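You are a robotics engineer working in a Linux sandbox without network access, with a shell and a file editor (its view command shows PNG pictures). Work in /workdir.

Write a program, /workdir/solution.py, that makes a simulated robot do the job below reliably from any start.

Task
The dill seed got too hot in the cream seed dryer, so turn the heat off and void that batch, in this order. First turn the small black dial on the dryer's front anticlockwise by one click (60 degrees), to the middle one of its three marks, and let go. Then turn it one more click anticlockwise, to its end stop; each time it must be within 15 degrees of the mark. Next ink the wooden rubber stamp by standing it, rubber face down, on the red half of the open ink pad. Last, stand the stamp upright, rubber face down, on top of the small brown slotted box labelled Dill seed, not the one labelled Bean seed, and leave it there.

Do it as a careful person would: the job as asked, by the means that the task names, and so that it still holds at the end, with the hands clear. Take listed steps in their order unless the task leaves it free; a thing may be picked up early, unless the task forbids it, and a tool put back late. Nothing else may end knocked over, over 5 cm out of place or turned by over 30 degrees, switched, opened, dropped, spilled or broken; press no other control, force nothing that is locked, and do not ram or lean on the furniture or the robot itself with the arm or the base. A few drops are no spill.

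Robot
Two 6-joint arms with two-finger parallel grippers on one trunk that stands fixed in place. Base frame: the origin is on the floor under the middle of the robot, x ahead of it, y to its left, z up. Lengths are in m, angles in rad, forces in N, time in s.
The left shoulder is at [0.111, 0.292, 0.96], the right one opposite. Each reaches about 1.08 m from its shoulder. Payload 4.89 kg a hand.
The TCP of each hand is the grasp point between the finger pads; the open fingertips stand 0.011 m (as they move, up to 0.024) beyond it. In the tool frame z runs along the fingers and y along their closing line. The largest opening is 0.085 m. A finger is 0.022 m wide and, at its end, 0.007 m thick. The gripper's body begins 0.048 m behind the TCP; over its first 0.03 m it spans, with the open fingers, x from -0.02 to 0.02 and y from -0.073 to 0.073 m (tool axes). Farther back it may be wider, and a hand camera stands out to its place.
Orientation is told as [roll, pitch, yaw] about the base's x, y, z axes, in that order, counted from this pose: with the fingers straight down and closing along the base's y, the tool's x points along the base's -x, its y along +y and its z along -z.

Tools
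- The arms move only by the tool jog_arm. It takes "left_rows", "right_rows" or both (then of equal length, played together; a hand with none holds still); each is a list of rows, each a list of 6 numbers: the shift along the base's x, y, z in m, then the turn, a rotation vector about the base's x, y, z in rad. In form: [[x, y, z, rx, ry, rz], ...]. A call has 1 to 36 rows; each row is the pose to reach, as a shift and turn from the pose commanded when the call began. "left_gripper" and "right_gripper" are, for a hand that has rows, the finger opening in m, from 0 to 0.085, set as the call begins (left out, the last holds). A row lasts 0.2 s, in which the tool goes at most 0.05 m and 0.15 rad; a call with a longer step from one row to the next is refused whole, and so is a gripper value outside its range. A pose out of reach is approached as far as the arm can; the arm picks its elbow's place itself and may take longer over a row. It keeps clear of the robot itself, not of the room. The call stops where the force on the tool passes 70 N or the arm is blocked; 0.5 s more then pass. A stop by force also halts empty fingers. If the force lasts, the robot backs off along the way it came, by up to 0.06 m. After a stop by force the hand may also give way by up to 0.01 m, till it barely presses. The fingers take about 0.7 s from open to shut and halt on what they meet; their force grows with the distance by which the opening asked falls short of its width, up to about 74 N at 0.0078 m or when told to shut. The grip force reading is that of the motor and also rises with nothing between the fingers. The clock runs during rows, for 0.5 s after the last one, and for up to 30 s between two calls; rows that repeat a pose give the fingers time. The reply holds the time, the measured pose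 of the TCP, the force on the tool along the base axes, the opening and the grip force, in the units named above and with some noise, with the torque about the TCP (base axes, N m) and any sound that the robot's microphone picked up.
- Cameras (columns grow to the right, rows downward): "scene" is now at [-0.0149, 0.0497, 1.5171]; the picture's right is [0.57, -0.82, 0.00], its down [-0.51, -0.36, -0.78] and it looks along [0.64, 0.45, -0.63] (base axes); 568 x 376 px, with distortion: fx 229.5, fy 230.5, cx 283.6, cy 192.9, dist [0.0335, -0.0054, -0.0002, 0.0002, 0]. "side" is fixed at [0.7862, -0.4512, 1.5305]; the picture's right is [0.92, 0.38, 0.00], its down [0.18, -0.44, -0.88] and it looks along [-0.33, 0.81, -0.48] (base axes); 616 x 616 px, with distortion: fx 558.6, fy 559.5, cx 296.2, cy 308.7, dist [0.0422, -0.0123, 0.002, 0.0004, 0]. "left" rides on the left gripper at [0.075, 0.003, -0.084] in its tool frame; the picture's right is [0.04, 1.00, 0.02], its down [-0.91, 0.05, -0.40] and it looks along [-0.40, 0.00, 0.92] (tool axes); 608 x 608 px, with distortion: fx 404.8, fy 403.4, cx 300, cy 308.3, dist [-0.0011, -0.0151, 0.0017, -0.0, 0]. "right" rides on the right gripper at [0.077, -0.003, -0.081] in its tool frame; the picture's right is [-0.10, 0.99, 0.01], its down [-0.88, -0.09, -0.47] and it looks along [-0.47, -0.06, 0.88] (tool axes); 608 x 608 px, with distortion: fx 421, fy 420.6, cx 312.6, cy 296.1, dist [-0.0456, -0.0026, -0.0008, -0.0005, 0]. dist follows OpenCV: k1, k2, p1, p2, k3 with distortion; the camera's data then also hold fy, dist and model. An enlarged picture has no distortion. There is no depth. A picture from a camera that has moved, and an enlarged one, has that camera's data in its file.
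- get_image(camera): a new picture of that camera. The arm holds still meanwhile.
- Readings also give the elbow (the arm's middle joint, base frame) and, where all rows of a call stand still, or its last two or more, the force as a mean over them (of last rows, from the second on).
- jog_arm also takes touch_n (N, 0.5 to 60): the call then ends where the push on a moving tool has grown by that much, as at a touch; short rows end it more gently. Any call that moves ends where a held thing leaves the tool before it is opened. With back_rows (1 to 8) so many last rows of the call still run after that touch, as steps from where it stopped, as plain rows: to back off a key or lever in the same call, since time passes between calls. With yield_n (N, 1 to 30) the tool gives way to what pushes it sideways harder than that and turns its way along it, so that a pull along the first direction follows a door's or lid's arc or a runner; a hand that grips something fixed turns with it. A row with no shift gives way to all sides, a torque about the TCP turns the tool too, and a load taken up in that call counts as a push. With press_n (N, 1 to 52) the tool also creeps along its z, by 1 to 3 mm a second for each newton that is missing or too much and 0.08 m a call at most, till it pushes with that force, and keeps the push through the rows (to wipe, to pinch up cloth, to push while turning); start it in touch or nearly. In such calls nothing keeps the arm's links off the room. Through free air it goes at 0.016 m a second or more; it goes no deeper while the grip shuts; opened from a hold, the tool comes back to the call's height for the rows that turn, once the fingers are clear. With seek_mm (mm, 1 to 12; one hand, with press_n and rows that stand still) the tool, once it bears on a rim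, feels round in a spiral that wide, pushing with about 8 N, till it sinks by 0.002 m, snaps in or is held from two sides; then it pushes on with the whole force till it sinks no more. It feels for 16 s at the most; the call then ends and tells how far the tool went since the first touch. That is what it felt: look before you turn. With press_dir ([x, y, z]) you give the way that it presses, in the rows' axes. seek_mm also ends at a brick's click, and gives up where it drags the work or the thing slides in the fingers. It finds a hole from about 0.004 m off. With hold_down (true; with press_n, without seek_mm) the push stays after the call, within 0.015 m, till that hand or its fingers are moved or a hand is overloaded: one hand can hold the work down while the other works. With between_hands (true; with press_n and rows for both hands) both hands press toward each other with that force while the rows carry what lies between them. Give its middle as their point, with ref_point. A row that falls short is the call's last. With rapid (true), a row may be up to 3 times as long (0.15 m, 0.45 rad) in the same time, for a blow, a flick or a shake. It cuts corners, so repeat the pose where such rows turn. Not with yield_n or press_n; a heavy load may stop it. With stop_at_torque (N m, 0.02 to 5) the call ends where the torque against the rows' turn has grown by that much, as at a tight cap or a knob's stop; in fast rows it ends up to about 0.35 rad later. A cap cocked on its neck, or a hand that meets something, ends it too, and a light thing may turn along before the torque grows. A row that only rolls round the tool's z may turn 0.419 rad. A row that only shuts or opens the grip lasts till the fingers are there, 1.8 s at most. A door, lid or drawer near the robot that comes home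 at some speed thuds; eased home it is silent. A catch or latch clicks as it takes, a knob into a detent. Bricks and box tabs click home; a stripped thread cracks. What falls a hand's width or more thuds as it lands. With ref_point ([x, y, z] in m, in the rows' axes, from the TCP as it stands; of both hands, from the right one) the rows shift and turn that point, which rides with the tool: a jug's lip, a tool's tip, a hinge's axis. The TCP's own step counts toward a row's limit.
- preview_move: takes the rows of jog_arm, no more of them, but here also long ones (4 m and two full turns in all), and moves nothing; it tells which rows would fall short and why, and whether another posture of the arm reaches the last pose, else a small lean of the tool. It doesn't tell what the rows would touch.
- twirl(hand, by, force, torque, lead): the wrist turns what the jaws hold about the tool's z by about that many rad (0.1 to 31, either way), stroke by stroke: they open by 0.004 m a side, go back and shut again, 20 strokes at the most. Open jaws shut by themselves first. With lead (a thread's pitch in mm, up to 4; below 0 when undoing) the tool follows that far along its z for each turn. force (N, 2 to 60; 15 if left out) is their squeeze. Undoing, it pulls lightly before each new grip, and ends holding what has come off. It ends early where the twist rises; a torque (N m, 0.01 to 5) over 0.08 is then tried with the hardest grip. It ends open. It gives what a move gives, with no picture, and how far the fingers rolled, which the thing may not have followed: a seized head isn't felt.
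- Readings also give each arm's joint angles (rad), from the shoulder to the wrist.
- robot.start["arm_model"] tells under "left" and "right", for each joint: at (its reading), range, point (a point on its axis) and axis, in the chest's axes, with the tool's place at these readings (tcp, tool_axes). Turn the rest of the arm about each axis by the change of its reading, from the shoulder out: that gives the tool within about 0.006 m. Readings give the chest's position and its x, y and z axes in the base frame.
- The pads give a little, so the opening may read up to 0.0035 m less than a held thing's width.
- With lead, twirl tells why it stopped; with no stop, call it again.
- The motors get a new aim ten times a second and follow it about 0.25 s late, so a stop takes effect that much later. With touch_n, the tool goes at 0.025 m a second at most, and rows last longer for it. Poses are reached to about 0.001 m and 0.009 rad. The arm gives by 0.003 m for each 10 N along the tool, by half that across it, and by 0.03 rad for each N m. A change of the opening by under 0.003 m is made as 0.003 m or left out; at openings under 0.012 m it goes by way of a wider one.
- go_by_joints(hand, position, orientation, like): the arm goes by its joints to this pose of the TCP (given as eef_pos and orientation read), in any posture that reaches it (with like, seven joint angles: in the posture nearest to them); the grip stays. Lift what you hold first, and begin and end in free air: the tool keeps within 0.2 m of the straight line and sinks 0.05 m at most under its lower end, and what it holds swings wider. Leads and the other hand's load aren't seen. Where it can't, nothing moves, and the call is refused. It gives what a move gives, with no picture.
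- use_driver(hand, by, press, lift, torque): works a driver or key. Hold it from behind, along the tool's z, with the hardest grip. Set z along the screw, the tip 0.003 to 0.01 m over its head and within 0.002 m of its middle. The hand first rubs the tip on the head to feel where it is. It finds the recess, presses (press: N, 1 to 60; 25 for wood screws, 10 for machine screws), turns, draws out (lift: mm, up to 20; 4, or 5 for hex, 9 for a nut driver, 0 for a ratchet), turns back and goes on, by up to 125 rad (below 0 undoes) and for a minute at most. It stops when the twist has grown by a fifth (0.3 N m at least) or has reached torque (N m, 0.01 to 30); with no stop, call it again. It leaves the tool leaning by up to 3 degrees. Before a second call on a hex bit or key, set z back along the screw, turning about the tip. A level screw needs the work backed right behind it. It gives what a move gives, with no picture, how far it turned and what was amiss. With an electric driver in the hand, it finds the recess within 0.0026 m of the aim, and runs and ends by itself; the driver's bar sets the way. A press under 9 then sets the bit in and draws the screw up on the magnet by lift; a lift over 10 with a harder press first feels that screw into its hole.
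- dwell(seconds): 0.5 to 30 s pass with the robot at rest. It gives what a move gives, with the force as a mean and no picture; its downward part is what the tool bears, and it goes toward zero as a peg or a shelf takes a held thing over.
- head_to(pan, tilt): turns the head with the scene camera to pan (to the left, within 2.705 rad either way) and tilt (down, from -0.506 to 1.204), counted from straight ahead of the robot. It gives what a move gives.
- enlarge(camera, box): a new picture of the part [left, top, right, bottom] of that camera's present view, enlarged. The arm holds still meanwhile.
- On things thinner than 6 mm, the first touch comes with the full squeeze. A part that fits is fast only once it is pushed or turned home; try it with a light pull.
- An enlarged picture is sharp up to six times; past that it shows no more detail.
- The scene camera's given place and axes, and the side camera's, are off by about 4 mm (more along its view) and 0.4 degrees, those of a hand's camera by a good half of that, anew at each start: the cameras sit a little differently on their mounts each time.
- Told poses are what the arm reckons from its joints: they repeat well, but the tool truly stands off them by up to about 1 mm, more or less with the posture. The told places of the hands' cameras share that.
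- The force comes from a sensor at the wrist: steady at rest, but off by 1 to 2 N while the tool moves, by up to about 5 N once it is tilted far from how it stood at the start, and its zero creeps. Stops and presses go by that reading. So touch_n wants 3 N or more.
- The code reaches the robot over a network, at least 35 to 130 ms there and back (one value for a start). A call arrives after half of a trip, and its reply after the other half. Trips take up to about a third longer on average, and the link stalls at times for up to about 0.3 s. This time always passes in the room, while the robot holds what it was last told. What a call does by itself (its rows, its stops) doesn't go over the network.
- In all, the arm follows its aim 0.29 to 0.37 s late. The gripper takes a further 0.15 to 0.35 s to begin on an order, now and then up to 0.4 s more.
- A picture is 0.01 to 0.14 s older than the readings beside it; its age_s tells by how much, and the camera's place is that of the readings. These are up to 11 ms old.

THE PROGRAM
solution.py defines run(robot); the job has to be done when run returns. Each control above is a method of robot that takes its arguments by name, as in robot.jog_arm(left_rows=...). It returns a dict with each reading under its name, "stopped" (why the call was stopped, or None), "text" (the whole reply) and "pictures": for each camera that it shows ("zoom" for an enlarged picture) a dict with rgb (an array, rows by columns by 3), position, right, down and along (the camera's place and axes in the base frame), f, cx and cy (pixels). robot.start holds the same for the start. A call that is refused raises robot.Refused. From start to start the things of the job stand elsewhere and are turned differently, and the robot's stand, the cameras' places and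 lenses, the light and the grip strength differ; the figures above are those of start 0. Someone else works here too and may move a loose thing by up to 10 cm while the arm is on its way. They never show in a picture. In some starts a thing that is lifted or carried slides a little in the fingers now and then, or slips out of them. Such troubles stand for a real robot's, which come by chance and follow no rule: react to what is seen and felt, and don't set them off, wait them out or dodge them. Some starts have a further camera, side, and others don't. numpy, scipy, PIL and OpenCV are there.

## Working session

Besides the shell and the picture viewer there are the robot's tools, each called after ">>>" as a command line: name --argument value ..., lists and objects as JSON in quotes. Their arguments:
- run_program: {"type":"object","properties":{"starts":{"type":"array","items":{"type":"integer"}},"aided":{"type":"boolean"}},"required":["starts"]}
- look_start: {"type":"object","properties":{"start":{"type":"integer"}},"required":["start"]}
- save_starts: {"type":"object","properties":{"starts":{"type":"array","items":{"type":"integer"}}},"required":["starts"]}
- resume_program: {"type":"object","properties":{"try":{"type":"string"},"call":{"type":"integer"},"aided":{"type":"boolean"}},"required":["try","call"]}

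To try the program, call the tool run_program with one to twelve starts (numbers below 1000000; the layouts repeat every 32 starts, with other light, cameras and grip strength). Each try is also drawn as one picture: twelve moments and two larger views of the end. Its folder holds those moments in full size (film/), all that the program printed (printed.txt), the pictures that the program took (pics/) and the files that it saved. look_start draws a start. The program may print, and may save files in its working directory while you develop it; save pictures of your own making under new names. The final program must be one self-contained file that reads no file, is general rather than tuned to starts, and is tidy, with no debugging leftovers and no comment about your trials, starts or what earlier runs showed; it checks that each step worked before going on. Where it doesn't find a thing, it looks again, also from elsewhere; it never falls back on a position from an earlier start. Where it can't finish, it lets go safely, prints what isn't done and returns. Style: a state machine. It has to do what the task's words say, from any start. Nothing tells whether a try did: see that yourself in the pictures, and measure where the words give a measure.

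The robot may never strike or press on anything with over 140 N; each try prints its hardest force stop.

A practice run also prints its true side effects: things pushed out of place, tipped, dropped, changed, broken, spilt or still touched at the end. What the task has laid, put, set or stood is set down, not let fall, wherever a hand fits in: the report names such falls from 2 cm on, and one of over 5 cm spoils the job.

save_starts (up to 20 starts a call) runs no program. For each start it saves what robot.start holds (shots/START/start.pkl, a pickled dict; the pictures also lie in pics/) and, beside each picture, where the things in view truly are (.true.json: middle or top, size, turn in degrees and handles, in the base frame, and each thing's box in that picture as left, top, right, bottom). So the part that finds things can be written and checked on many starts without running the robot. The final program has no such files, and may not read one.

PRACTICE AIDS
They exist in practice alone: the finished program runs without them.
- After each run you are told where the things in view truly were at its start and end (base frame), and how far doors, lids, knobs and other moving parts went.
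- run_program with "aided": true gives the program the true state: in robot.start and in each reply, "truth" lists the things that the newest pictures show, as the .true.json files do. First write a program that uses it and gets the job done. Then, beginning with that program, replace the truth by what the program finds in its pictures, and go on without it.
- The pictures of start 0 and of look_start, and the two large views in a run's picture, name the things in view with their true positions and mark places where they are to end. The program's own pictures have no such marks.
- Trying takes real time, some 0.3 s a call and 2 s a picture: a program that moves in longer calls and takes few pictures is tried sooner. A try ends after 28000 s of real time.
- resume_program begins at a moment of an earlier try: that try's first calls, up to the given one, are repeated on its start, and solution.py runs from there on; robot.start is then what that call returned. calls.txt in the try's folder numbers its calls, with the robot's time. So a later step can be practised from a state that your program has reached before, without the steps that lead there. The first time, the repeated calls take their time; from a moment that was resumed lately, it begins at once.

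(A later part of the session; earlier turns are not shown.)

```bash
cd /workdir && cat runs/005_start0/trace.txt; for s in 4 5; do echo == $s; grep -E "^ +(find_stamp|track|refit|stamp_in|read_l|stop|fit_dial|find_panel)|Setb" runs/005_start$s/trace.txt; done
```

```text
FIND_DRYER #0 left t 0.0 op 0.0853 0.1 F [0. 0. 0.]
    find_panel #1 (0.82, [-8.9, 2.8, 3.6]) 1.2s
MEASURE_DIAL #1 left t 0.0 op 0.0853 0.1 F [0. 0. 0.]
    fit_dial #10 (0.63, [-2.6, 1.2, -1.2]) 6.3s
    read_dial #10 (60, 0.97, 60.0) 0.3s
    fit_dial #10 (0.73, [-0.5, 1.0, -1.0]) 6.5s
CHECK_DIAL #10 left t 18.9 op 0.0853 0.0 F [ 0.1  0.7 -1. ]
    read_dial #11 (60, 0.97, 60.0) 0.3s
TURN_DIAL #11 left t 18.9 op 0.0853 0.0 F [ 0.1  0.7 -1. ]
    heard: click
CHECK_DIAL #17 left t 49.4 op 0.085 0.0 F [-0.1 -0.5  0.1]
    read_dial #18 (2, 0.97, 0.1) 0.2s
>> Done: turn the dial to its middle mark.
TURN_DIAL #18 left t 49.4 op 0.085 0.0 F [-0.1 -0.5  0.1]
    heard: click
CHECK_DIAL #24 left t 64.8 op 0.085 0.2 F [-0.1 -1.1  1.4]
    read_dial #25 (-60, 0.95, -59.7) 0.3s
>> Done: turn the dial to its end stop.
SURVEY_BENCH #27 left t 72.6 op 0.085 0.1 F [-0.7  0.4 -0.4]
    find_flats #29 ('box', [(0.95, [-148, 76, -1]), (0.95, [3, -2, -1])]) 3.0s
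    read_label #30 Bean 0.0s
    read_label #31 Dill 0.0s
    find_flats #31 ('pad', []) 2.9s
    find_flats #33 ('box', [(0.95, [-148, 78, -1]), (0.94, [3, -1, -1])]) 3.1s
    read_label #34 Bean 0.0s
    read_label #35 Dill 0.0s
    find_flats #35 ('pad', []) 2.8s
    find_flats #37 ('box', [(0.95, [3, 0, -1])]) 3.1s
    read_label #38 Dill 0.0s
    find_flats #38 ('pad', [(0.92, [2, -2, -1])]) 2.9s
    find_stamp #38 (0.5, 'err [2.8, -1.9, -1.4] tilt 2/0 dyaw -1') 14.3s
CHECK_STAMP #38 left t 91.5 op 0.085 0.0 F [-0.5 -0.1  0.2]
    find_stamp #44 (0.47, 'err [2.6, -1.4, -1.2] tilt 2/0 dyaw -2') 9.9s
PICK_STAMP #44 left t 119.8 op 0.085 0.1 F [-0.4  0.9 -0.5]
    plan_pick #44 ('left', [0.0, 0.0, 45.0]) 0.2s
    stamp_in_place #46 (True, 0.54, 'err [2.1, -0.2, -1.5] tilt 1/0 dyaw -1')
    stamp_in_place #48 (True, 0.5, 'err [2.6, -0.7, -1.2] tilt 0/0 dyaw -2')
CARRY_STAMP #49 left t 138.9 op 0.0313 58.4 F [-0.2  0.2  1.3]
CHECK_HOVER #50 left t 143.4 op 0.031 61.9 F [-0.7  0.6 -0.4]
    track_stamp #51 ('steady', 'err [-0.4, 1.9, -2.6] tilt 0/6 dyaw -4') 0.8s
CARRY_STAMP #51 left t 143.4 op 0.031 61.9 F [-0.7  0.6 -0.4]
CHECK_HOVER #52 left t 147.4 op 0.031 61.8 F [-0.3  0.7 -0.2]
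    track_stamp #53 ('SLID', 'err [1.8, -0.4, -0.7] tilt 5/6 dyaw -1') 0.8s
    refit_target #53 (True, 0.88, [2, 0, -1])
STAND_STAMP #53 left t 147.4 op 0.031 61.8 F [-0.3  0.7 -0.2]
   stop: stopped in row 24 (left hand): the force on the tool changed by as much as was asked; the 
    track_stamp #56 ('steady', 'err [1.2, 0.1, -0.4] tilt 0/1 dyaw -1') 0.8s
CHECK_STAMP #58 left t 160.5 op 0.0518 0.0 F [-0.1  0.  -0.5]
    find_stamp #64 (0.56, 'err [3.1, -1.3, -1.4] tilt 1/0 dyaw 1') 10.3s
    refit_target #64 (True, 0.77, [2, -1, -1])
>> Done: ink the stamp on the pad.
PICK_STAMP #64 left t 168.0 op 0.0853 0.1 F [-0.3  0.8 -0.2]
    plan_pick #64 ('left', [0.0, 0.0, 67.0]) 0.2s
    stamp_in_place #66 (True, 0.59, 'err [3.8, 0.8, -2.0] tilt 1/0 dyaw 0')
    stamp_in_place #68 (True, 0.7, 'err [2.0, -1.0, 0.4] tilt 2/0 dyaw 1')
CARRY_STAMP #69 left t 188.3 op 0.0313 69.2 F [-0.4 -0.1  0.6]
CHECK_HOVER #70 left t 192.6 op 0.0313 69.1 F [-0.4 -0.5 -0.1]
    track_stamp #71 ('steady', 'err [-0.8, 0.3, -0.9] tilt 0/0 dyaw 1') 0.7s
CARRY_STAMP #71 left t 192.6 op 0.0313 69.1 F [-0.4 -0.5 -0.1]
CHECK_HOVER #72 left t 197.1 op 0.0313 68.8 F [-0.3 -0.1 -0.5]
    track_stamp #73 ('steady', 'err [-0.1, -0.5, -0.8] tilt 0/0 dyaw 1') 0.8s
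CARRY_STAMP #73 left t 197.1 op 0.0313 68.8 F [-0.3 -0.1 -0.5]
CHECK_HOVER #74 left t 200.9 op 0.0313 73.6 F [ 0.5  0.3 -0.6]
    track_stamp #75 ('SLID', 'err [1.6, -1.5, -2.0] tilt 10/4 dyaw -1') 0.7s
    refit_target #75 (True, 0.91, [1, -3, -1])
STAND_STAMP #75 left t 200.9 op 0.0313 73.6 F [ 0.5  0.3 -0.6]
   stop: stopped in row 14 (left hand): the force on the tool changed by as much as was asked; the 
    track_stamp #78 ('steady', 'err [0.5, -1.9, -3.1] tilt 0/7 dyaw -1') 0.8s
CHECK_STAMP #80 left t 212.6 op 0.0526 0.2 F [-0.4  0.5 -0.6]
    find_stamp #86 (0.48, 'err [2.0, -2.2, -0.4] tilt 3/0 dyaw -1') 9.7s
    refit_target #86 (True, 0.76, [2, -3, 4])
>> Done: stand the stamp on the Dill seed box.
WITHDRAW #86 left t 221.3 op 0.0853 0.0 F [-0.5  0.6 -0.6]
>> The job is done.
== 4
    find_panel #1 (0.67, [8.2, 1.2, 2.6]) 1.1s
    fit_dial #10 (0.65, [-3.1, 0.8, -0.3]) 6.3s
    fit_dial #10 (0.74, [0.7, 0.6, -0.1]) 6.5s
    read_label #30 Bean 0.0s
    read_label #31 Dill 0.0s
    read_label #34 Dill 0.0s
    find_stamp #36 (0.59, 'err [0.8, 0.1, -1.2] tilt 2/0 dyaw -0') 13.8s
    find_stamp #42 (0.6, 'err [0.2, -0.5, 0.2] tilt 1/0 dyaw -0') 7.9s
    stamp_in_place #44 (True, 0.53, 'err [1.6, -0.7, -1.7] tilt 1/0 dyaw -1')
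    stamp_in_place #46 (True, 0.66, 'err [0.6, -1.0, -1.9] tilt 1/0 dyaw 1')
    track_stamp #49 ('steady', 'err [0.5, 0.7, 0.5] tilt 0/0 dyaw -1') 0.8s
    track_stamp #51 ('steady', 'err [0.1, 1.0, 0.4] tilt 0/0 dyaw -0') 0.7s
    refit_target #51 (True, 0.89, [1, -1, 0])
   stop: stopped in row 25 (right hand): the force on the tool changed by as much as was asked; the
    track_stamp #54 ('steady', 'err [0.1, 0.7, 0.2] tilt 0/0 dyaw 0') 0.9s
    find_stamp #62 (0.63, 'err [0.5, -1.0, 0.3] tilt 1/0 dyaw -1') 8.4s
    refit_target #62 (True, 0.82, [0, -1, 1])
    stamp_in_place #64 (True, 0.59, 'err [1.7, -1.0, 0.6] tilt 0/0 dyaw -0')
    stamp_in_place #66 (True, 0.67, 'err [1.0, -0.7, 0.3] tilt 1/0 dyaw 0')
    track_stamp #69 ('steady', 'err [-0.1, -0.1, -0.0] tilt 0/0 dyaw -2') 0.8s
    track_stamp #71 ('steady', 'err [0.2, -0.1, -0.7] tilt 0/3 dyaw -3') 0.8s
    track_stamp #73 ('steady', 'err [0.0, 0.4, -0.4] tilt 0/3 dyaw -2') 0.8s
    refit_target #73 (True, 0.79, [1, -1, 0])
   stop: stopped in row 13 (right hand): the force on the tool changed by as much as was asked; the
    track_stamp #76 ('SLID', 'err [1.4, -0.8, -2.3] tilt 7/3 dyaw -0') 0.8s
    find_stamp #84 (0.52, 'err [0.8, -0.6, -0.1] tilt 2/0 dyaw -2') 9.9s
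    refit_target #84 (True, 0.81, [-1, -1, 3])
== 5
    find_panel #1 (0.88, [-9.8, 4.8, 6.6]) 0.8s
    fit_dial #10 (0.65, [-3.4, 1.0, 0.1]) 6.2s
    fit_dial #10 (0.75, [-1.6, 0.8, 0.7]) 6.5s
    read_label #30 Bean 0.0s
    read_label #31 Dill 0.0s
    read_label #34 Bean 0.0s
    read_label #35 Dill 0.0s
    read_label #38 Dill 0.0s
    find_stamp #38 (0.47, 'err [3.1, -1.8, -3.5] tilt 2/0 dyaw -1') 14.0s
    find_stamp #44 (0.53, 'err [1.0, -0.3, 0.6] tilt 2/0 dyaw -1') 10.4s
    stamp_in_place #46 (True, 0.58, 'err [0.9, 0.2, 1.4] tilt 3/0 dyaw -1')
    stamp_in_place #48 (True, 0.61, 'err [1.0, -1.0, -1.2] tilt 2/0 dyaw -1')
    track_stamp #51 ('steady', 'err [0.4, -0.0, 0.1] tilt 0/3 dyaw 1') 0.7s
    track_stamp #53 ('steady', 'err [0.1, 0.0, 0.2] tilt 0/3 dyaw 1') 0.7s
    refit_target #53 (True, 0.85, [1, 0, 1])
   stop: stopped in row 24 (right hand): the force on the tool changed by as much as was asked; the
    track_stamp #56 ('steady', 'err [0.4, 0.1, -0.2] tilt 0/2 dyaw 0') 0.8s
    find_stamp #64 (0.64, 'err [0.7, 0.1, 0.5] tilt 1/0 dyaw 0') 10.3s
    refit_target #64 (True, 0.81, [1, 0, 1])
    stamp_in_place #66 (True, 0.68, 'err [0.4, 0.2, 0.1] tilt 1/0 dyaw -0')
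    stamp_in_place #68 (True, 0.65, 'err [1.3, -0.1, -1.6] tilt 1/0 dyaw 0')
    track_stamp #71 ('steady', 'err [0.1, -0.5, 0.6] tilt 0/0 dyaw 0') 0.8s
    track_stamp #73 ('steady', 'err [0.2, -0.1, 0.1] tilt 0/0 dyaw 0') 0.8s
    track_stamp #75 ('steady', 'err [0.2, 0.3, 0.5] tilt 0/0 dyaw 0') 0.8s
    refit_target #75 (True, 0.92, [0, 0, 1])
   stop: stopped in row 14 (right hand): the force on the tool changed by as much as was asked; the
    track_stamp #78 ('steady', 'err [0.4, 0.2, 0.6] tilt 0/0 dyaw -0') 0.8s
    find_stamp #86 (0.46, 'err [0.9, 0.0, -0.7] tilt 2/0 dyaw -1') 10.1s
    refit_target #86 (True, 0.87, [1, 0, 1])
```

View /workdir/runs/005_start0/film.png

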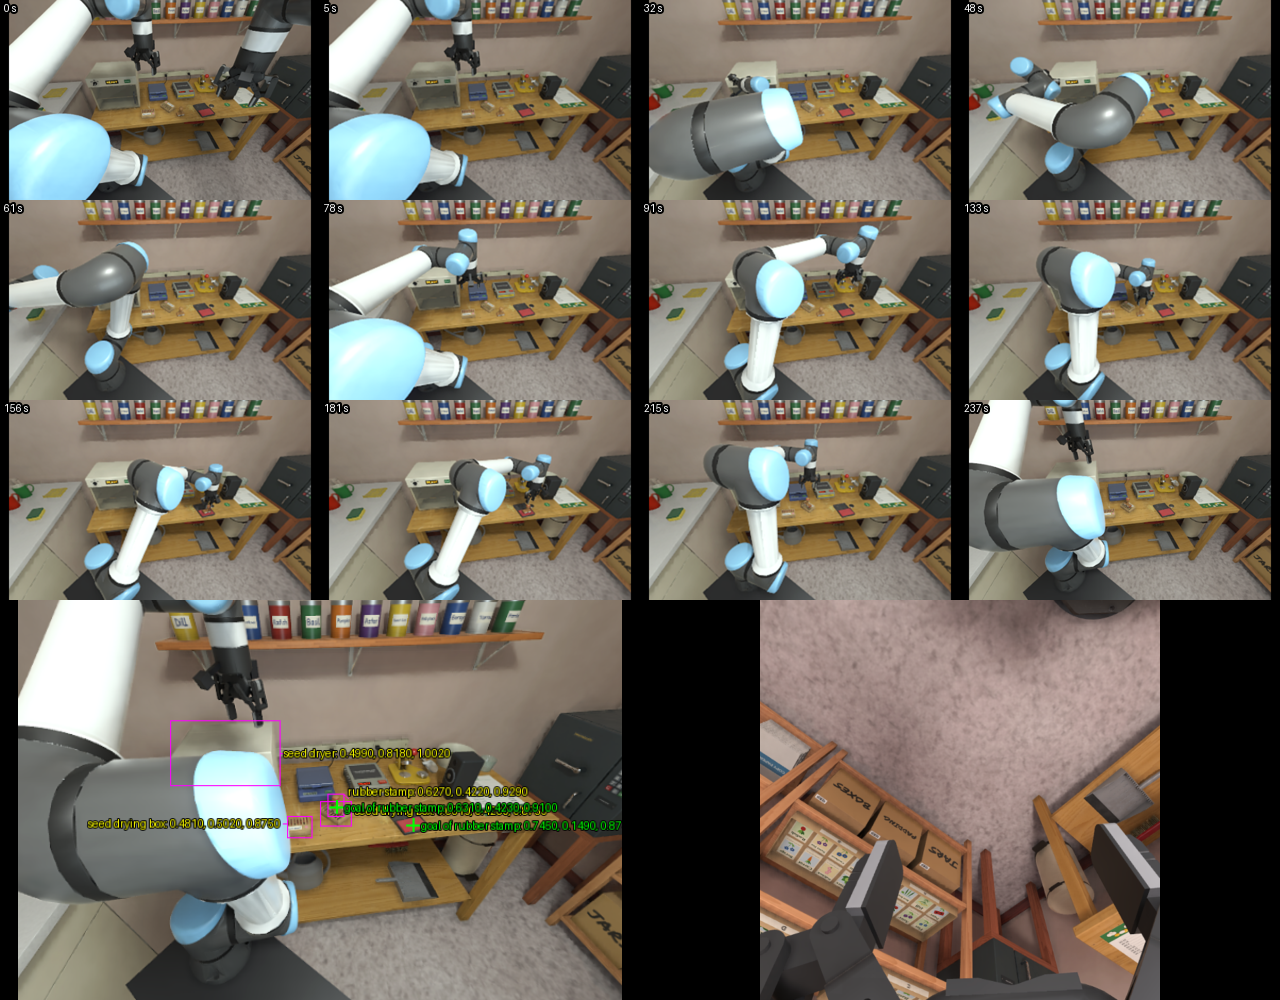

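>>> run_program --starts '[1,34,35,38,39,40,41,42,11,44,45,46]' --aided true

```text
start 1: the program ran to its end; ended at 301 s after 111 calls; force stops 0; side effects: none; picture: runs/006_start1/film.png
truly, at the start (base frame, m): seed dryer heat dial middle [0.702, 0.489, 1.119], turned to 60.0 degrees (shut -60.0, open 60.0); rubber stamp middle [0.724, 0.007, 0.906], turned -166.0 degrees; ink pad top [0.685, -0.184, 0.881], turned -74.0 degrees; seed drying box middle [0.649, 0.275, 0.882], turned 30.0 degrees
truly, at the end (base frame, m): seed dryer heat dial middle [0.702, 0.489, 1.119], turned to -59.9 degrees (shut -60.0, open 60.0); rubber stamp middle [0.651, 0.273, 0.936], turned 29.0 degrees; ink pad top [0.685, -0.184, 0.881], turned -74.0 degrees; seed drying box middle [0.649, 0.275, 0.882], turned 30.0 degrees
truly, parts that move: seed dryer heat dial turns from -60 (shut) to 60 (open) degrees: 60 at the start, -59.9 to 60 on the way, -59.9 at the end; seed dryer start key slides from 0 (shut) to 3 (open) mm: -0 at the start, -0 to -0 on the way, -0 at the end; seed dryer door turns from 0 (shut) to 100 (open) degrees: 0 at the start, 0 to 0 on the way, 0 at the end; disc polisher start key slides from 0 (shut) to 3 (open) mm: -0 at the start, -0 to -0 on the way, -0 at the end; disc polisher lid turns from 0 (shut) to 95 (open) degrees: -0 at the start, -0 to -0 on the way, -0 at the end; tape eraser erase key slides from 0 (shut) to 3 (open) mm: -0 at the start, -0 to -0 on the way, -0 at the end
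Setback in CARRY_STAMP: there is no free way to stand the stamp as it is held
The job is done. cpu 111

start 34: the program ran to its end; ended at 236 s after 87 calls; force stops 0; side effects: none; picture: runs/006_start34/film.png
truly, at the start (base frame, m): seed dryer heat dial middle [0.73, 0.362, 1.107], turned to 60.0 degrees (shut -60.0, open 60.0); rubber stamp middle [0.626, -0.219, 0.894], turned 50.0 degrees; ink pad top [0.7, -0.349, 0.869], turned 88.0 degrees; seed drying box middle [0.678, -0.069, 0.87], turned -179.0 degrees; seed dryer start key middle [0.737, 0.157, 1.107], slid to -0.0 (shut 0.0, open 0.003)
truly, at the end (base frame, m): seed dryer heat dial middle [0.73, 0.362, 1.107], turned to -59.9 degrees (shut -60.0, open 60.0); rubber stamp middle [0.677, -0.074, 0.924], turned 4.0 degrees; ink pad top [0.7, -0.349, 0.869], turned 88.0 degrees; seed drying box middle [0.678, -0.069, 0.87], turned -179.0 degrees
truly, parts that move: seed dryer heat dial turns from -60 (shut) to 60 (open) degrees: 60 at the start, -60 to 60 on the way, -59.9 at the end; seed dryer start key slides from 0 (shut) to 3 (open) mm: -0 at the start, -0 to -0 on the way, -0 at the end; seed dryer door turns from 0 (shut) to 100 (open) degrees: 0 at the start, 0 to 0 on the way, 0 at the end; disc polisher start key slides from 0 (shut) to 3 (open) mm: -0 at the start, -0 to -0 on the way, -0 at the end; disc polisher lid turns from 0 (shut) to 95 (open) degrees: -0 at the start, -0 to -0 on the way, -0 at the end; tape eraser erase key slides from 0 (shut) to 3 (open) mm: -0 at the start, -0 to -0 on the way, -0 at the end; badge press arm turns from 0 (shut) to 32 (open) degrees: -0 at the start, -0 to -0 on the way, -0 at the end
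The job is done. cpu 86

start 35: the program ran to its end; ended at 236 s after 87 calls; force stops 0; side effects: none; picture: runs/006_start35/film.png
truly, at the start (base frame, m): seed dryer heat dial middle [0.736, 0.337, 1.106], turned to 60.0 degrees (shut -60.0, open 60.0); rubber stamp middle [0.726, -0.213, 0.893], turned 90.0 degrees; ink pad top [0.707, -0.415, 0.868], turned -16.0 degrees; seed drying box middle [0.722, -0.108, 0.869], turned -15.0 degrees; seed dryer start key middle [0.763, 0.133, 1.106], slid to -0.0 (shut 0.0, open 0.003)
truly, at the end (base frame, m): seed dryer heat dial middle [0.736, 0.337, 1.106], turned to -60.0 degrees (shut -60.0, open 60.0); rubber stamp middle [0.723, -0.109, 0.923], turned 165.0 degrees; ink pad top [0.707, -0.415, 0.868], turned -16.0 degrees; seed drying box middle [0.723, -0.108, 0.869], turned -15.0 degrees
truly, parts that move: seed dryer heat dial turns from -60 (shut) to 60 (open) degrees: 60 at the start, -60 to 60 on the way, -60 at the end; seed dryer start key slides from 0 (shut) to 3 (open) mm: -0 at the start, -0 to -0 on the way, -0 at the end; seed dryer door turns from 0 (shut) to 100 (open) degrees: 0 at the start, 0 to 0 on the way, 0 at the end; disc polisher start key slides from 0 (shut) to 3 (open) mm: -0 at the start, -0 to -0 on the way, -0 at the end; disc polisher lid turns from 0 (shut) to 95 (open) degrees: -0 at the start, -0 to -0 on the way, -0 at the end; tape eraser erase key slides from 0 (shut) to 3 (open) mm: -0 at the start, -0 to -0 on the way, -0 at the end; badge press arm turns from 0 (shut) to 32 (open) degrees: -0 at the start, -0 to -0 on the way, -0 at the end
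The job is done. cpu 88

start 38: the program ran to its end; ended at 1083 s after 417 calls; force stops 0; side effects: none; picture: runs/006_start38/film.png
truly, at the start (base frame, m): seed dryer heat dial middle [0.768, -0.246, 1.113], turned to 60.0 degrees (shut -60.0, open 60.0); rubber stamp middle [0.292, -0.598, 0.9], turned -31.0 degrees; ink pad top [0.194, -0.758, 0.875], turned -61.0 degrees; seed drying box middle [0.406, -0.542, 0.876], turned 60.0 degrees; seed dryer start key middle [0.628, -0.396, 1.113], slid to -0.0 (shut 0.0, open 0.003)
truly, at the end (base frame, m): seed dryer heat dial middle [0.768, -0.246, 1.113], turned to -59.5 degrees (shut -60.0, open 60.0); rubber stamp middle [0.397, -0.555, 0.93], turned -121.0 degrees; ink pad top [0.194, -0.758, 0.875], turned -61.0 degrees; seed drying box middle [0.408, -0.544, 0.876], turned 60.0 degrees; seed dryer start key middle [0.628, -0.396, 1.113], slid to -0.0 (shut 0.0, open 0.003); disc polisher start key middle [0.499, -0.649, 0.903], slid to -0.0 (shut 0.0, open 0.003)
truly, parts that move: seed dryer heat dial turns from -60 (shut) to 60 (open) degrees: 60 at the start, -59.5 to 60 on the way, -59.5 at the end; seed dryer start key slides from 0 (shut) to 3 (open) mm: -0 at the start, -0 to -0 on the way, -0 at the end; disc polisher start key slides from 0 (shut) to 3 (open) mm: -0 at the start, -0 to -0 on the way, -0 at the end; seed dryer door turns from 0 (shut) to 100 (open) degrees: 0 at the start, 0 to 0 on the way, 0 at the end; disc polisher lid turns from 0 (shut) to 95 (open) degrees: -0 at the start, -0 to -0 on the way, -0 at the end; tape eraser erase key slides from 0 (shut) to 3 (open) mm: -0 at the start, -0 to -0 on the way, -0 at the end; badge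 press arm turns from 0 (shut) to 32 (open) degrees: -0 at the start, -0 to -0 on the way, -0 at the end
t all to be seen
Setback in SURVEY_BENCH: the stamp, the ink pad and the Dill seed box are not all to be seen
Setback in SURVEY_BENCH: the stamp, the ink pad and the Dill seed box are not all to be seen
Setback in SURVEY_BENCH: the stamp, the ink pad and the Dill seed box are not all to be seen
Setback in SURVEY_BENCH: the stamp, the ink pad and the Dill seed box are not all to be seen
Setback in SURVEY_BENCH: the stamp, the ink pad and the Dill seed box are not all to be seen
Setback in SURVEY_BENCH: the stamp, the ink pad and the Dill seed box are not all to be seen
Setback in SURVEY_BENCH: the stamp, the ink pad and the Dill seed box are not all to be seen
Setback in SURVEY_BENCH: the stamp, the ink pad and the Dill seed box are not all to be seen
Setback in SURVEY_BENCH: the stamp, the ink pad and the Dill seed box are not all to be seen
Not done: stand the stamp on the Dill seed box cpu 547

start 39: the program ran to its end; ended at 227 s after 86 calls; force stops 0; side effects: none; picture: runs/006_start39/film.png
truly, at the start (base frame, m): seed dryer heat dial middle [0.788, 0.404, 1.111], turned to 60.0 degrees (shut -60.0, open 60.0); rubber stamp middle [0.665, -0.122, 0.898], turned -77.0 degrees; ink pad top [0.812, -0.215, 0.873], turned 79.0 degrees; seed drying box middle [0.738, -0.063, 0.874], turned -100.0 degrees
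truly, at the end (base frame, m): seed dryer heat dial middle [0.788, 0.404, 1.111], turned to -60.0 degrees (shut -60.0, open 60.0); rubber stamp middle [0.739, -0.062, 0.928], turned -101.0 degrees; ink pad top [0.813, -0.215, 0.873], turned 79.0 degrees; seed drying box middle [0.739, -0.062, 0.874], turned -100.0 degrees
truly, parts that move: seed dryer heat dial turns from -60 (shut) to 60 (open) degrees: 60 at the start, -60 to 60 on the way, -60 at the end; seed dryer start key slides from 0 (shut) to 3 (open) mm: -0 at the start, -0 to -0 on the way, -0 at the end; seed dryer door turns from 0 (shut) to 100 (open) degrees: 0 at the start, 0 to 0 on the way, 0 at the end; disc polisher start key slides from 0 (shut) to 3 (open) mm: -0 at the start, -0 to -0 on the way, -0 at the end; disc polisher lid turns from 0 (shut) to 95 (open) degrees: -0 at the start, -0 to -0 on the way, -0 at the end; tape eraser erase key slides from 0 (shut) to 3 (open) mm: -0 at the start, -0 to -0 on the way, -0 at the end; badge press arm turns from 0 (shut) to 32 (open) degrees: -0 at the start, -0 to -0 on the way, -0 at the end
The job is done. cpu 85

start 40: the program ran to its end; ended at 210 s after 83 calls; force stops 0; side effects: none; picture: runs/006_start40/film.png
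truly, at the start (base frame, m): seed dryer heat dial middle [0.755, 0.429, 1.122], turned to 60.0 degrees (shut -60.0, open 60.0); rubber stamp middle [0.656, -0.151, 0.909], turned 167.0 degrees; ink pad top [0.678, -0.263, 0.884], turned -122.0 degrees; seed drying box middle [0.778, -0.049, 0.885], turned 47.0 degrees
truly, at the end (base frame, m): seed dryer heat dial middle [0.755, 0.429, 1.122], turned to -59.6 degrees (shut -60.0, open 60.0); rubber stamp middle [0.78, -0.052, 0.939], turned -131.0 degrees; ink pad top [0.678, -0.263, 0.884], turned -122.0 degrees; seed drying box middle [0.778, -0.049, 0.885], turned 47.0 degrees
truly, parts that move: seed dryer heat dial turns from -60 (shut) to 60 (open) degrees: 60 at the start, -59.6 to 60 on the way, -59.6 at the end; seed dryer start key slides from 0 (shut) to 3 (open) mm: -0 at the start, -0 to -0 on the way, -0 at the end; seed dryer door turns from 0 (shut) to 100 (open) degrees: 0 at the start, 0 to 0 on the way, 0 at the end; disc polisher start key slides from 0 (shut) to 3 (open) mm: -0 at the start, -0 to -0 on the way, -0 at the end; disc polisher lid turns from 0 (shut) to 95 (open) degrees: -0 at the start, -0 to -0 on the way, -0 at the end; tape eraser erase key slides from 0 (shut) to 3 (open) mm: -0 at the start, -0 to -0 on the way, -0 at the end; badge press arm turns from 0 (shut) to 32 (open) degrees: -0 at the start, -0 to -0 on the way, -0 at the end
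The job is done. cpu 72

start 41: the program ran to its end; ended at 228 s after 87 calls; force stops 0; side effects: none; picture: runs/006_start41/film.png
truly, at the start (base frame, m): seed dryer heat dial middle [0.717, 0.392, 1.113], turned to 60.0 degrees (shut -60.0, open 60.0); rubber stamp middle [0.665, -0.208, 0.9], turned 44.0 degrees; ink pad top [0.686, -0.367, 0.875], turned -78.0 degrees; seed drying box middle [0.66, -0.055, 0.876], turned -9.0 degrees
truly, at the end (base frame, m): seed dryer heat dial middle [0.717, 0.392, 1.113], turned to -59.9 degrees (shut -60.0, open 60.0); rubber stamp middle [0.66, -0.053, 0.93], turned 170.0 degrees; ink pad top [0.686, -0.367, 0.876], turned -78.0 degrees; seed drying box middle [0.66, -0.055, 0.876], turned -9.0 degrees
truly, parts that move: seed dryer heat dial turns from -60 (shut) to 60 (open) degrees: 60 at the start, -59.9 to 60 on the way, -59.9 at the end; seed dryer start key slides from 0 (shut) to 3 (open) mm: -0 at the start, -0 to -0 on the way, -0 at the end; seed dryer door turns from 0 (shut) to 100 (open) degrees: 0 at the start, 0 to 0 on the way, 0 at the end; disc polisher start key slides from 0 (shut) to 3 (open) mm: -0 at the start, -0 to -0 on the way, -0 at the end; disc polisher lid turns from 0 (shut) to 95 (open) degrees: -0 at the start, -0 to -0 on the way, -0 at the end; tape eraser erase key slides from 0 (shut) to 3 (open) mm: -0 at the start, -0 to -0 on the way, -0 at the end
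The job is done. cpu 80

start 42: the program ran to its end; ended at 215 s after 84 calls; force stops 0; side effects: none; picture: runs/006_start42/film.png
truly, at the start (base frame, m): seed dryer heat dial middle [0.771, 0.428, 1.119], turned to 60.0 degrees (shut -60.0, open 60.0); rubber stamp middle [0.691, -0.159, 0.906], turned -96.0 degrees; ink pad top [0.721, -0.242, 0.881], turned -166.0 degrees; seed drying box middle [0.698, -0.045, 0.882], turned -140.0 degrees
truly, at the end (base frame, m): seed dryer heat dial middle [0.771, 0.428, 1.119], turned to -60.0 degrees (shut -60.0, open 60.0); rubber stamp middle [0.7, -0.046, 0.936], turned -139.0 degrees; ink pad top [0.721, -0.242, 0.881], turned -166.0 degrees; seed drying box middle [0.698, -0.045, 0.882], turned -140.0 degrees
truly, parts that move: seed dryer heat dial turns from -60 (shut) to 60 (open) degrees: 60 at the start, -60 to 60 on the way, -60 at the end; seed dryer start key slides from 0 (shut) to 3 (open) mm: -0 at the start, -0 to -0 on the way, -0 at the end; seed dryer door turns from 0 (shut) to 100 (open) degrees: 0 at the start, 0 to 0 on the way, 0 at the end; disc polisher start key slides from 0 (shut) to 3 (open) mm: -0 at the start, -0 to -0 on the way, -0 at the end; disc polisher lid turns from 0 (shut) to 95 (open) degrees: -0 at the start, -0 to -0 on the way, -0 at the end; tape eraser erase key slides from 0 (shut) to 3 (open) mm: -0 at the start, -0 to -0 on the way, -0 at the end; badge press arm turns from 0 (shut) to 32 (open) degrees: -0 at the start, -0 to -0 on the way, -0 at the end
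The job is done. cpu 76

start 11: the program ran to its end; ended at 232 s after 90 calls; force stops 0; side effects: none; picture: runs/006_start11/film.png
truly, at the start (base frame, m): seed dryer heat dial middle [0.73, 0.426, 1.121], turned to 60.0 degrees (shut -60.0, open 60.0); rubber stamp middle [0.736, -0.155, 0.908], turned -8.0 degrees; ink pad top [0.71, -0.347, 0.883], turned 30.0 degrees; seed drying box middle [0.681, -0.032, 0.884], turned 103.0 degrees; seed dryer start key middle [0.743, 0.221, 1.121], slid to -0.0 (shut 0.0, open 0.003)
truly, at the end (base frame, m): seed dryer heat dial middle [0.73, 0.426, 1.121], turned to -60.0 degrees (shut -60.0, open 60.0); rubber stamp middle [0.681, -0.03, 0.938], turned 105.0 degrees; ink pad top [0.71, -0.347, 0.883], turned 30.0 degrees; seed drying box middle [0.681, -0.032, 0.884], turned 103.0 degrees
truly, parts that move: seed dryer heat dial turns from -60 (shut) to 60 (open) degrees: 60 at the start, -60 to 60 on the way, -60 at the end; seed dryer start key slides from 0 (shut) to 3 (open) mm: -0 at the start, -0 to -0 on the way, -0 at the end; seed dryer door turns from 0 (shut) to 100 (open) degrees: 0 at the start, 0 to 0 on the way, 0 at the end; disc polisher start key slides from 0 (shut) to 3 (open) mm: -0 at the start, -0 to -0 on the way, -0 at the end; disc polisher lid turns from 0 (shut) to 95 (open) degrees: -0 at the start, -0 to -0 on the way, -0 at the end; tape eraser erase key slides from 0 (shut) to 3 (open) mm: -0 at the start, -0 to -0 on the way, -0 at the end; badge press arm turns from 0 (shut) to 32 (open) degrees: -0 at the start, -0 to -0 on the way, -0 at the end
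The job is done. cpu 79

start 44: the program ran to its end; ended at 272 s after 105 calls; force stops 0; side effects: none; picture: runs/006_start44/film.png
truly, at the start (base frame, m): seed dryer heat dial middle [0.764, 0.424, 1.112], turned to 60.0 degrees (shut -60.0, open 60.0); rubber stamp middle [0.735, -0.131, 0.899], turned -70.0 degrees; ink pad top [0.711, -0.334, 0.874], turned 37.0 degrees; seed drying box middle [0.739, -0.026, 0.875], turned 12.0 degrees
truly, at the end (base frame, m): seed dryer heat dial middle [0.764, 0.424, 1.112], turned to -60.0 degrees (shut -60.0, open 60.0); rubber stamp middle [0.739, -0.026, 0.929], turned -167.0 degrees; ink pad top [0.71, -0.334, 0.874], turned 37.0 degrees; seed drying box middle [0.739, -0.026, 0.875], turned 12.0 degrees
truly, parts that move: seed dryer heat dial turns from -60 (shut) to 60 (open) degrees: 60 at the start, -60 to 60 on the way, -60 at the end; seed dryer start key slides from 0 (shut) to 3 (open) mm: -0 at the start, -0 to -0 on the way, -0 at the end; seed dryer door turns from 0 (shut) to 100 (open) degrees: 0 at the start, 0 to 0 on the way, 0 at the end; disc polisher start key slides from 0 (shut) to 3 (open) mm: -0 at the start, -0 to -0 on the way, -0 at the end; disc polisher lid turns from 0 (shut) to 95 (open) degrees: -0 at the start, -0 to -0 on the way, -0 at the end; tape eraser erase key slides from 0 (shut) to 3 (open) mm: -0 at the start, -0 to -0 on the way, -0 at the end; badge press arm turns from 0 (shut) to 32 (open) degrees: -0 at the start, -0 to -0 on the way, -0 at the end
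Setback in TURN_DIAL: the fingers didn't close on the dial's bar
The job is done. cpu 96

start 45: the program ran to its end; ended at 218 s after 84 calls; force stops 0; side effects: none; picture: runs/006_start45/film.png
truly, at the start (base frame, m): seed dryer heat dial middle [0.763, 0.398, 1.116], turned to 60.0 degrees (shut -60.0, open 60.0); rubber stamp middle [0.701, -0.176, 0.903], turned -165.0 degrees; ink pad top [0.738, -0.28, 0.878], turned 110.0 degrees; seed drying box middle [0.716, -0.067, 0.879], turned -165.0 degrees
truly, at the end (base frame, m): seed dryer heat dial middle [0.763, 0.398, 1.116], turned to -59.4 degrees (shut -60.0, open 60.0); rubber stamp middle [0.717, -0.065, 0.933], turned -165.0 degrees; ink pad top [0.738, -0.28, 0.878], turned 110.0 degrees; seed drying box middle [0.716, -0.067, 0.879], turned -165.0 degrees
truly, parts that move: seed dryer heat dial turns from -60 (shut) to 60 (open) degrees: 60 at the start, -59.4 to 60 on the way, -59.4 at the end; seed dryer start key slides from 0 (shut) to 3 (open) mm: -0 at the start, -0 to -0 on the way, -0 at the end; seed dryer door turns from 0 (shut) to 100 (open) degrees: 0 at the start, 0 to 0 on the way, 0 at the end; disc polisher start key slides from 0 (shut) to 3 (open) mm: -0 at the start, -0 to -0 on the way, -0 at the end; disc polisher lid turns from 0 (shut) to 95 (open) degrees: -0 at the start, -0 to -0 on the way, -0 at the end; tape eraser erase key slides from 0 (shut) to 3 (open) mm: -0 at the start, -0 to -0 on the way, -0 at the end; badge press arm turns from 0 (shut) to 32 (open) degrees: -0 at the start, -0 to -0 on the way, -0 at the end
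The job is done. cpu 74

start 46: the program ran to its end; ended at 234 s after 86 calls; force stops 0; side effects: none; picture: runs/006_start46/film.png
truly, at the start (base frame, m): seed dryer heat dial middle [0.711, 0.339, 1.117], turned to 60.0 degrees (shut -60.0, open 60.0); rubber stamp middle [0.563, -0.221, 0.904], turned -103.0 degrees; ink pad top [0.729, -0.362, 0.879], turned 86.0 degrees; seed drying box middle [0.685, -0.182, 0.88], turned -178.0 degrees; seed dryer start key middle [0.718, 0.134, 1.117], slid to -0.0 (shut 0.0, open 0.003)
truly, at the end (base frame, m): seed dryer heat dial middle [0.711, 0.339, 1.117], turned to -60.0 degrees (shut -60.0, open 60.0); rubber stamp middle [0.682, -0.182, 0.934], turned -178.0 degrees; ink pad top [0.729, -0.362, 0.879], turned 86.0 degrees; seed drying box middle [0.685, -0.182, 0.88], turned -178.0 degrees
truly, parts that move: seed dryer heat dial turns from -60 (shut) to 60 (open) degrees: 60 at the start, -60 to 60 on the way, -60 at the end; seed dryer start key slides from 0 (shut) to 3 (open) mm: -0 at the start, -0 to -0 on the way, -0 at the end; seed dryer door turns from 0 (shut) to 100 (open) degrees: 0 at the start, 0 to 0 on the way, 0 at the end; disc polisher start key slides from 0 (shut) to 3 (open) mm: -0 at the start, -0 to -0 on the way, -0 at the end; disc polisher lid turns from 0 (shut) to 95 (open) degrees: -0 at the start, -0 to -0 on the way, -0 at the end; tape eraser erase key slides from 0 (shut) to 3 (open) mm: -0 at the start, -0 to -0 on the way, -0 at the end; badge press arm turns from 0 (shut) to 32 (open) degrees: -0 at the start, -0 to -0 on the way, -0 at the end
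The job is done. cpu 80
```

```bash
cd /workdir && echo == 38; awk '/ink the stamp/{f=1} f' runs/006_start38/trace.txt | head -75 | cut -c1-130; echo == 1; grep -B12 -A3 Setback runs/006_start1/trace.txt| cut -c1-130; echo == 44; grep -B4 -A3 Setback runs/006_start44/trace.txt| cut -c1-130; grep -h "SLID" runs/006_*/trace.txt | cut -c1-100
```

```text
== 38
>> Done: ink the stamp on the pad.
PICK_STAMP #63 right t 154.2 op 0.0852 0.0 F [-0.5 -0.8 -1.3]
    plan_pick #63 ('right', [0.0, 0.0, -17.0]) 0.2s
    stamp_in_place #65 (True, 0.61, 'err [-2.1, -0.8, 1.3] tilt 1/0 dyaw 1')
    stamp_in_place #67 (True, 0.72, 'err [-1.5, -1.1, -1.2] tilt 0/0 dyaw 1')
CARRY_STAMP #68 right t 174.0 op 0.0304 77.6 F [ 0.7 -1.8  0. ]
CHECK_HOVER #69 right t 178.3 op 0.0304 76.8 F [ 0.2 -0.7 -1. ]
    track_stamp #70 ('steady', 'err [-0.9, 1.1, -1.5] tilt 0/0 dyaw 0') 0.7s
CARRY_STAMP #70 right t 178.3 op 0.0304 76.8 F [ 0.2 -0.7 -1. ]
CHECK_HOVER #71 right t 182.8 op 0.0304 76.9 F [ 0.4 -0.5 -0.3]
    track_stamp #72 ('steady', 'err [-0.3, 1.0, -1.2] tilt 0/0 dyaw 1') 0.8s
CARRY_STAMP #72 right t 182.8 op 0.0304 76.9 F [ 0.4 -0.5 -0.3]
CHECK_HOVER #73 right t 186.6 op 0.0307 77.0 F [ 0.5 -0.5 -1. ]
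    track_stamp #74 ('steady', 'err [0.6, 1.0, -0.4] tilt 0/0 dyaw 0') 0.8s
    refit_target #74 (True, 0.83, [-8, -11, -1])
STAND_STAMP #74 right t 186.6 op 0.0307 77.0 F [ 0.5 -0.5 -1. ]
   stop: stopped in row 14 (right hand): the force on the tool changed by as much as was asked; the
    track_stamp #77 ('steady', 'err [-0.2, 1.3, -0.8] tilt 0/0 dyaw 1') 0.8s
CHECK_STAMP #79 right t 197.2 op 0.0524 0.0 F [ 0.2 -0.4 -0.8]
    find_stamp #85 (0.5, 'err [-0.3, -1.1, -1.4] tilt 3/0 dyaw 1') 10.4s
    refit_target #85 (False, 0.68, [-8, -11, -2])
>> Setback in CHECK_STAMP: the top under the stamp is not where it was
RECOVER #85 right t 205.1 op 0.0852 0.1 F [-0.2 -0.2 -0.3]
WITHDRAW #85 right t 205.1 op 0.0852 0.1 F [-0.2 -0.2 -0.3]
SURVEY_BENCH #87 right t 220.2 op 0.0852 0.1 F [-0.2 -0.4 -0.5]
    find_flats #89 ('box', [(0.95, [75, 121, -1])]) 3.0s
    read_label #90 Bean 0.0s
    find_flats #90 ('pad', []) 2.9s
    find_flats #92 ('box', [(0.95, [75, 121, -1])]) 2.9s
    find_flats #92 ('pad', [(0.9, [-4, 0, -1])]) 2.8s
    find_flats #94 ('box', []) 3.2s
    find_flats #96 ('box', []) 3.1s
    find_flats #98 ('box', []) 2.9s
    find_flats #100 ('box', [(0.94, [76, 123, -1])]) 3.0s
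    find_flats #102 ('box', [(0.95, [75, 120, -1])]) 2.8s
    read_label #103 Bean 0.0s
    find_flats #105 ('box', [(0.95, [74, 121, -1])]) 2.9s
    read_label #106 Bean 0.0s
    find_flats #108 ('box', []) 3.0s
>> Setback in SURVEY_BENCH: the stamp, the ink pad and the Dill seed box are not all to be seen
RECOVER #108 right t 273.5 op 0.0852 0.0 F [ 1.4 -1.4  0.3]
WITHDRAW #108 right t 273.5 op 0.0852 0.0 F [ 1.4 -1.4  0.3]
SURVEY_BENCH #110 right t 281.7 op 0.0852 0.0 F [ 0.7  0.  -0.1]
    find_flats #112 ('box', [(0.95, [75, 121, -1])]) 3.0s
    read_label #113 Bean 0.0s
    find_flats #113 ('pad', []) 2.8s
    find_flats #115 ('box', [(0.95, [75, 121, -1])]) 2.8s
    find_flats #115 ('pad', [(0.9, [-4, 0, -1])]) 2.6s
    find_flats #117 ('box', []) 3.2s
    find_flats #119 ('box', []) 3.1s
    find_flats #121 ('box', []) 3.3s
    find_flats #123 ('box', [(0.87, [67, 114, -1])]) 3.1s
    read_label #124 Bean 0.0s
    find_flats #126 ('box', [(0.95, [75, 119, -1])]) 3.1s
    read_label #127 Bean 0.0s
    find_flats #129 ('box', [(0.94, [74, 121, -1])]) 2.9s
    read_label #130 Bean 0.0s
    find_flats #132 ('box', []) 3.0s
>> Setback in SURVEY_BENCH: the stamp, the ink pad and the Dill seed box are not all to be seen
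RECOVER #132 right t 335.4 op 0.0852 0.2 F [ 0.4 -0.4  0.4]
WITHDRAW #132 right t 335.4 op 0.0852 0.2 F [ 0.4 -0.4  0.4]
SURVEY_BENCH #134 right t 343.6 op 0.0852 0.0 F [0.3 0.1 0. ]
    find_flats #136 ('box', [(0.95, [75, 121, -1])]) 3.1s
    read_label #137 Bean 0.0s
    find_flats #137 ('pad', []) 2.9s
    find_flats #139 ('box', [(0.95, [75, 121, -1])]) 3.0s
    read_label #140 Bean 0.0s
    find_flats #140 ('pad', [(0.9, [-4, -1, -1])]) 2.8s
    find_flats #142 ('box', []) 3.0s
    find_flats #144 ('box', []) 3.0s
    find_flats #146 ('box', []) 3.0s
    find_flats #148 ('box', [(0.94, [76, 122, -1])]) 3.1s
    find_flats #150 ('box', [(0.95, [75, 120, -1])]) 3.1s
    read_label #151 Bean 0.0s
    find_flats #153 ('box', [(0.95, [74, 121, -1])]) 2.9s
== 1
    stamp_in_place #64 (True, 0.55, 'err [-36.0, -193.5, 12.8] tilt 3/0 dyaw -87')
    stamp_in_place #66 (True, 0.62, 'err [-36.2, -192.5, 12.1] tilt 3/0 dyaw -87')
CARRY_STAMP #67 right t 176.7 op 0.0308 57.8 F [1.2 0.8 0.4]
CHECK_HOVER #68 right t 181.0 op 0.0308 58.5 F [ 0.8  0.6 -0.1]
    track_stamp #69 ('steady', 'err [-45.8, -79.0, 43.6] tilt 0/0 dyaw 74') 0.8s
CARRY_STAMP #69 right t 181.0 op 0.0308 58.5 F [ 0.8  0.6 -0.1]
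CHECK_HOVER #70 right t 185.5 op 0.0308 58.8 F [ 0.8  0.6 -0.8]
    track_stamp #71 ('steady', 'err [-54.3, 35.9, 43.4] tilt 0/0 dyaw 55') 0.8s
CARRY_STAMP #71 right t 185.5 op 0.0308 58.8 F [ 0.8  0.6 -0.8]
CHECK_HOVER #72 right t 190.1 op 0.0308 59.2 F [ 1.3  1.  -0.3]
    track_stamp #73 ('SLID', 'err [0.4, -0.6, -1.1] tilt 7/7 dyaw 0') 0.8s
CARRY_STAMP #73 right t 190.1 op 0.0308 59.2 F [ 1.3  1.  -0.3]
>> Setback in CARRY_STAMP: there is no free way to stand the stamp as it is held
RECOVER #73 right t 190.1 op 0.0308 59.2 F [ 1.3  1.  -0.3]
WITHDRAW #73 right t 190.1 op 0.0308 59.2 F [ 1.3  1.  -0.3]
   stop: stopped in row 10 (right hand): the force on the tool changed by as much as was asked; the
== 44
    fit_dial #10 (0.77, [2.2, 0.4, 0.2]) 6.8s
CHECK_DIAL #10 left t 17.5 op 0.0851 0.0 F [ 1.6  1.8 -0.8]
    read_dial #11 (60, 0.97, 60.0) 0.3s
TURN_DIAL #11 left t 17.5 op 0.0851 0.0 F [ 1.6  1.8 -0.8]
>> Setback in TURN_DIAL: the fingers didn't close on the dial's bar
RECOVER #14 left t 38.3 op 0.0236 87.0 F [ 0.5  0.6 -1.2]
WITHDRAW #14 left t 38.3 op 0.0236 87.0 F [ 0.5  0.6 -1.2]
FIND_DRYER #18 left t 48.5 op 0.0851 0.1 F [-0.4  0.1 -0.6]
    track_stamp #73 ('SLID', 'err [0.4, -0.6, -1.1] tilt 7/7 dyaw 0') 0.8s
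    track_stamp #50 ('SLID', 'err [4.1, -0.6, -6.2] tilt 12/9 dyaw 0') 0.8s
```

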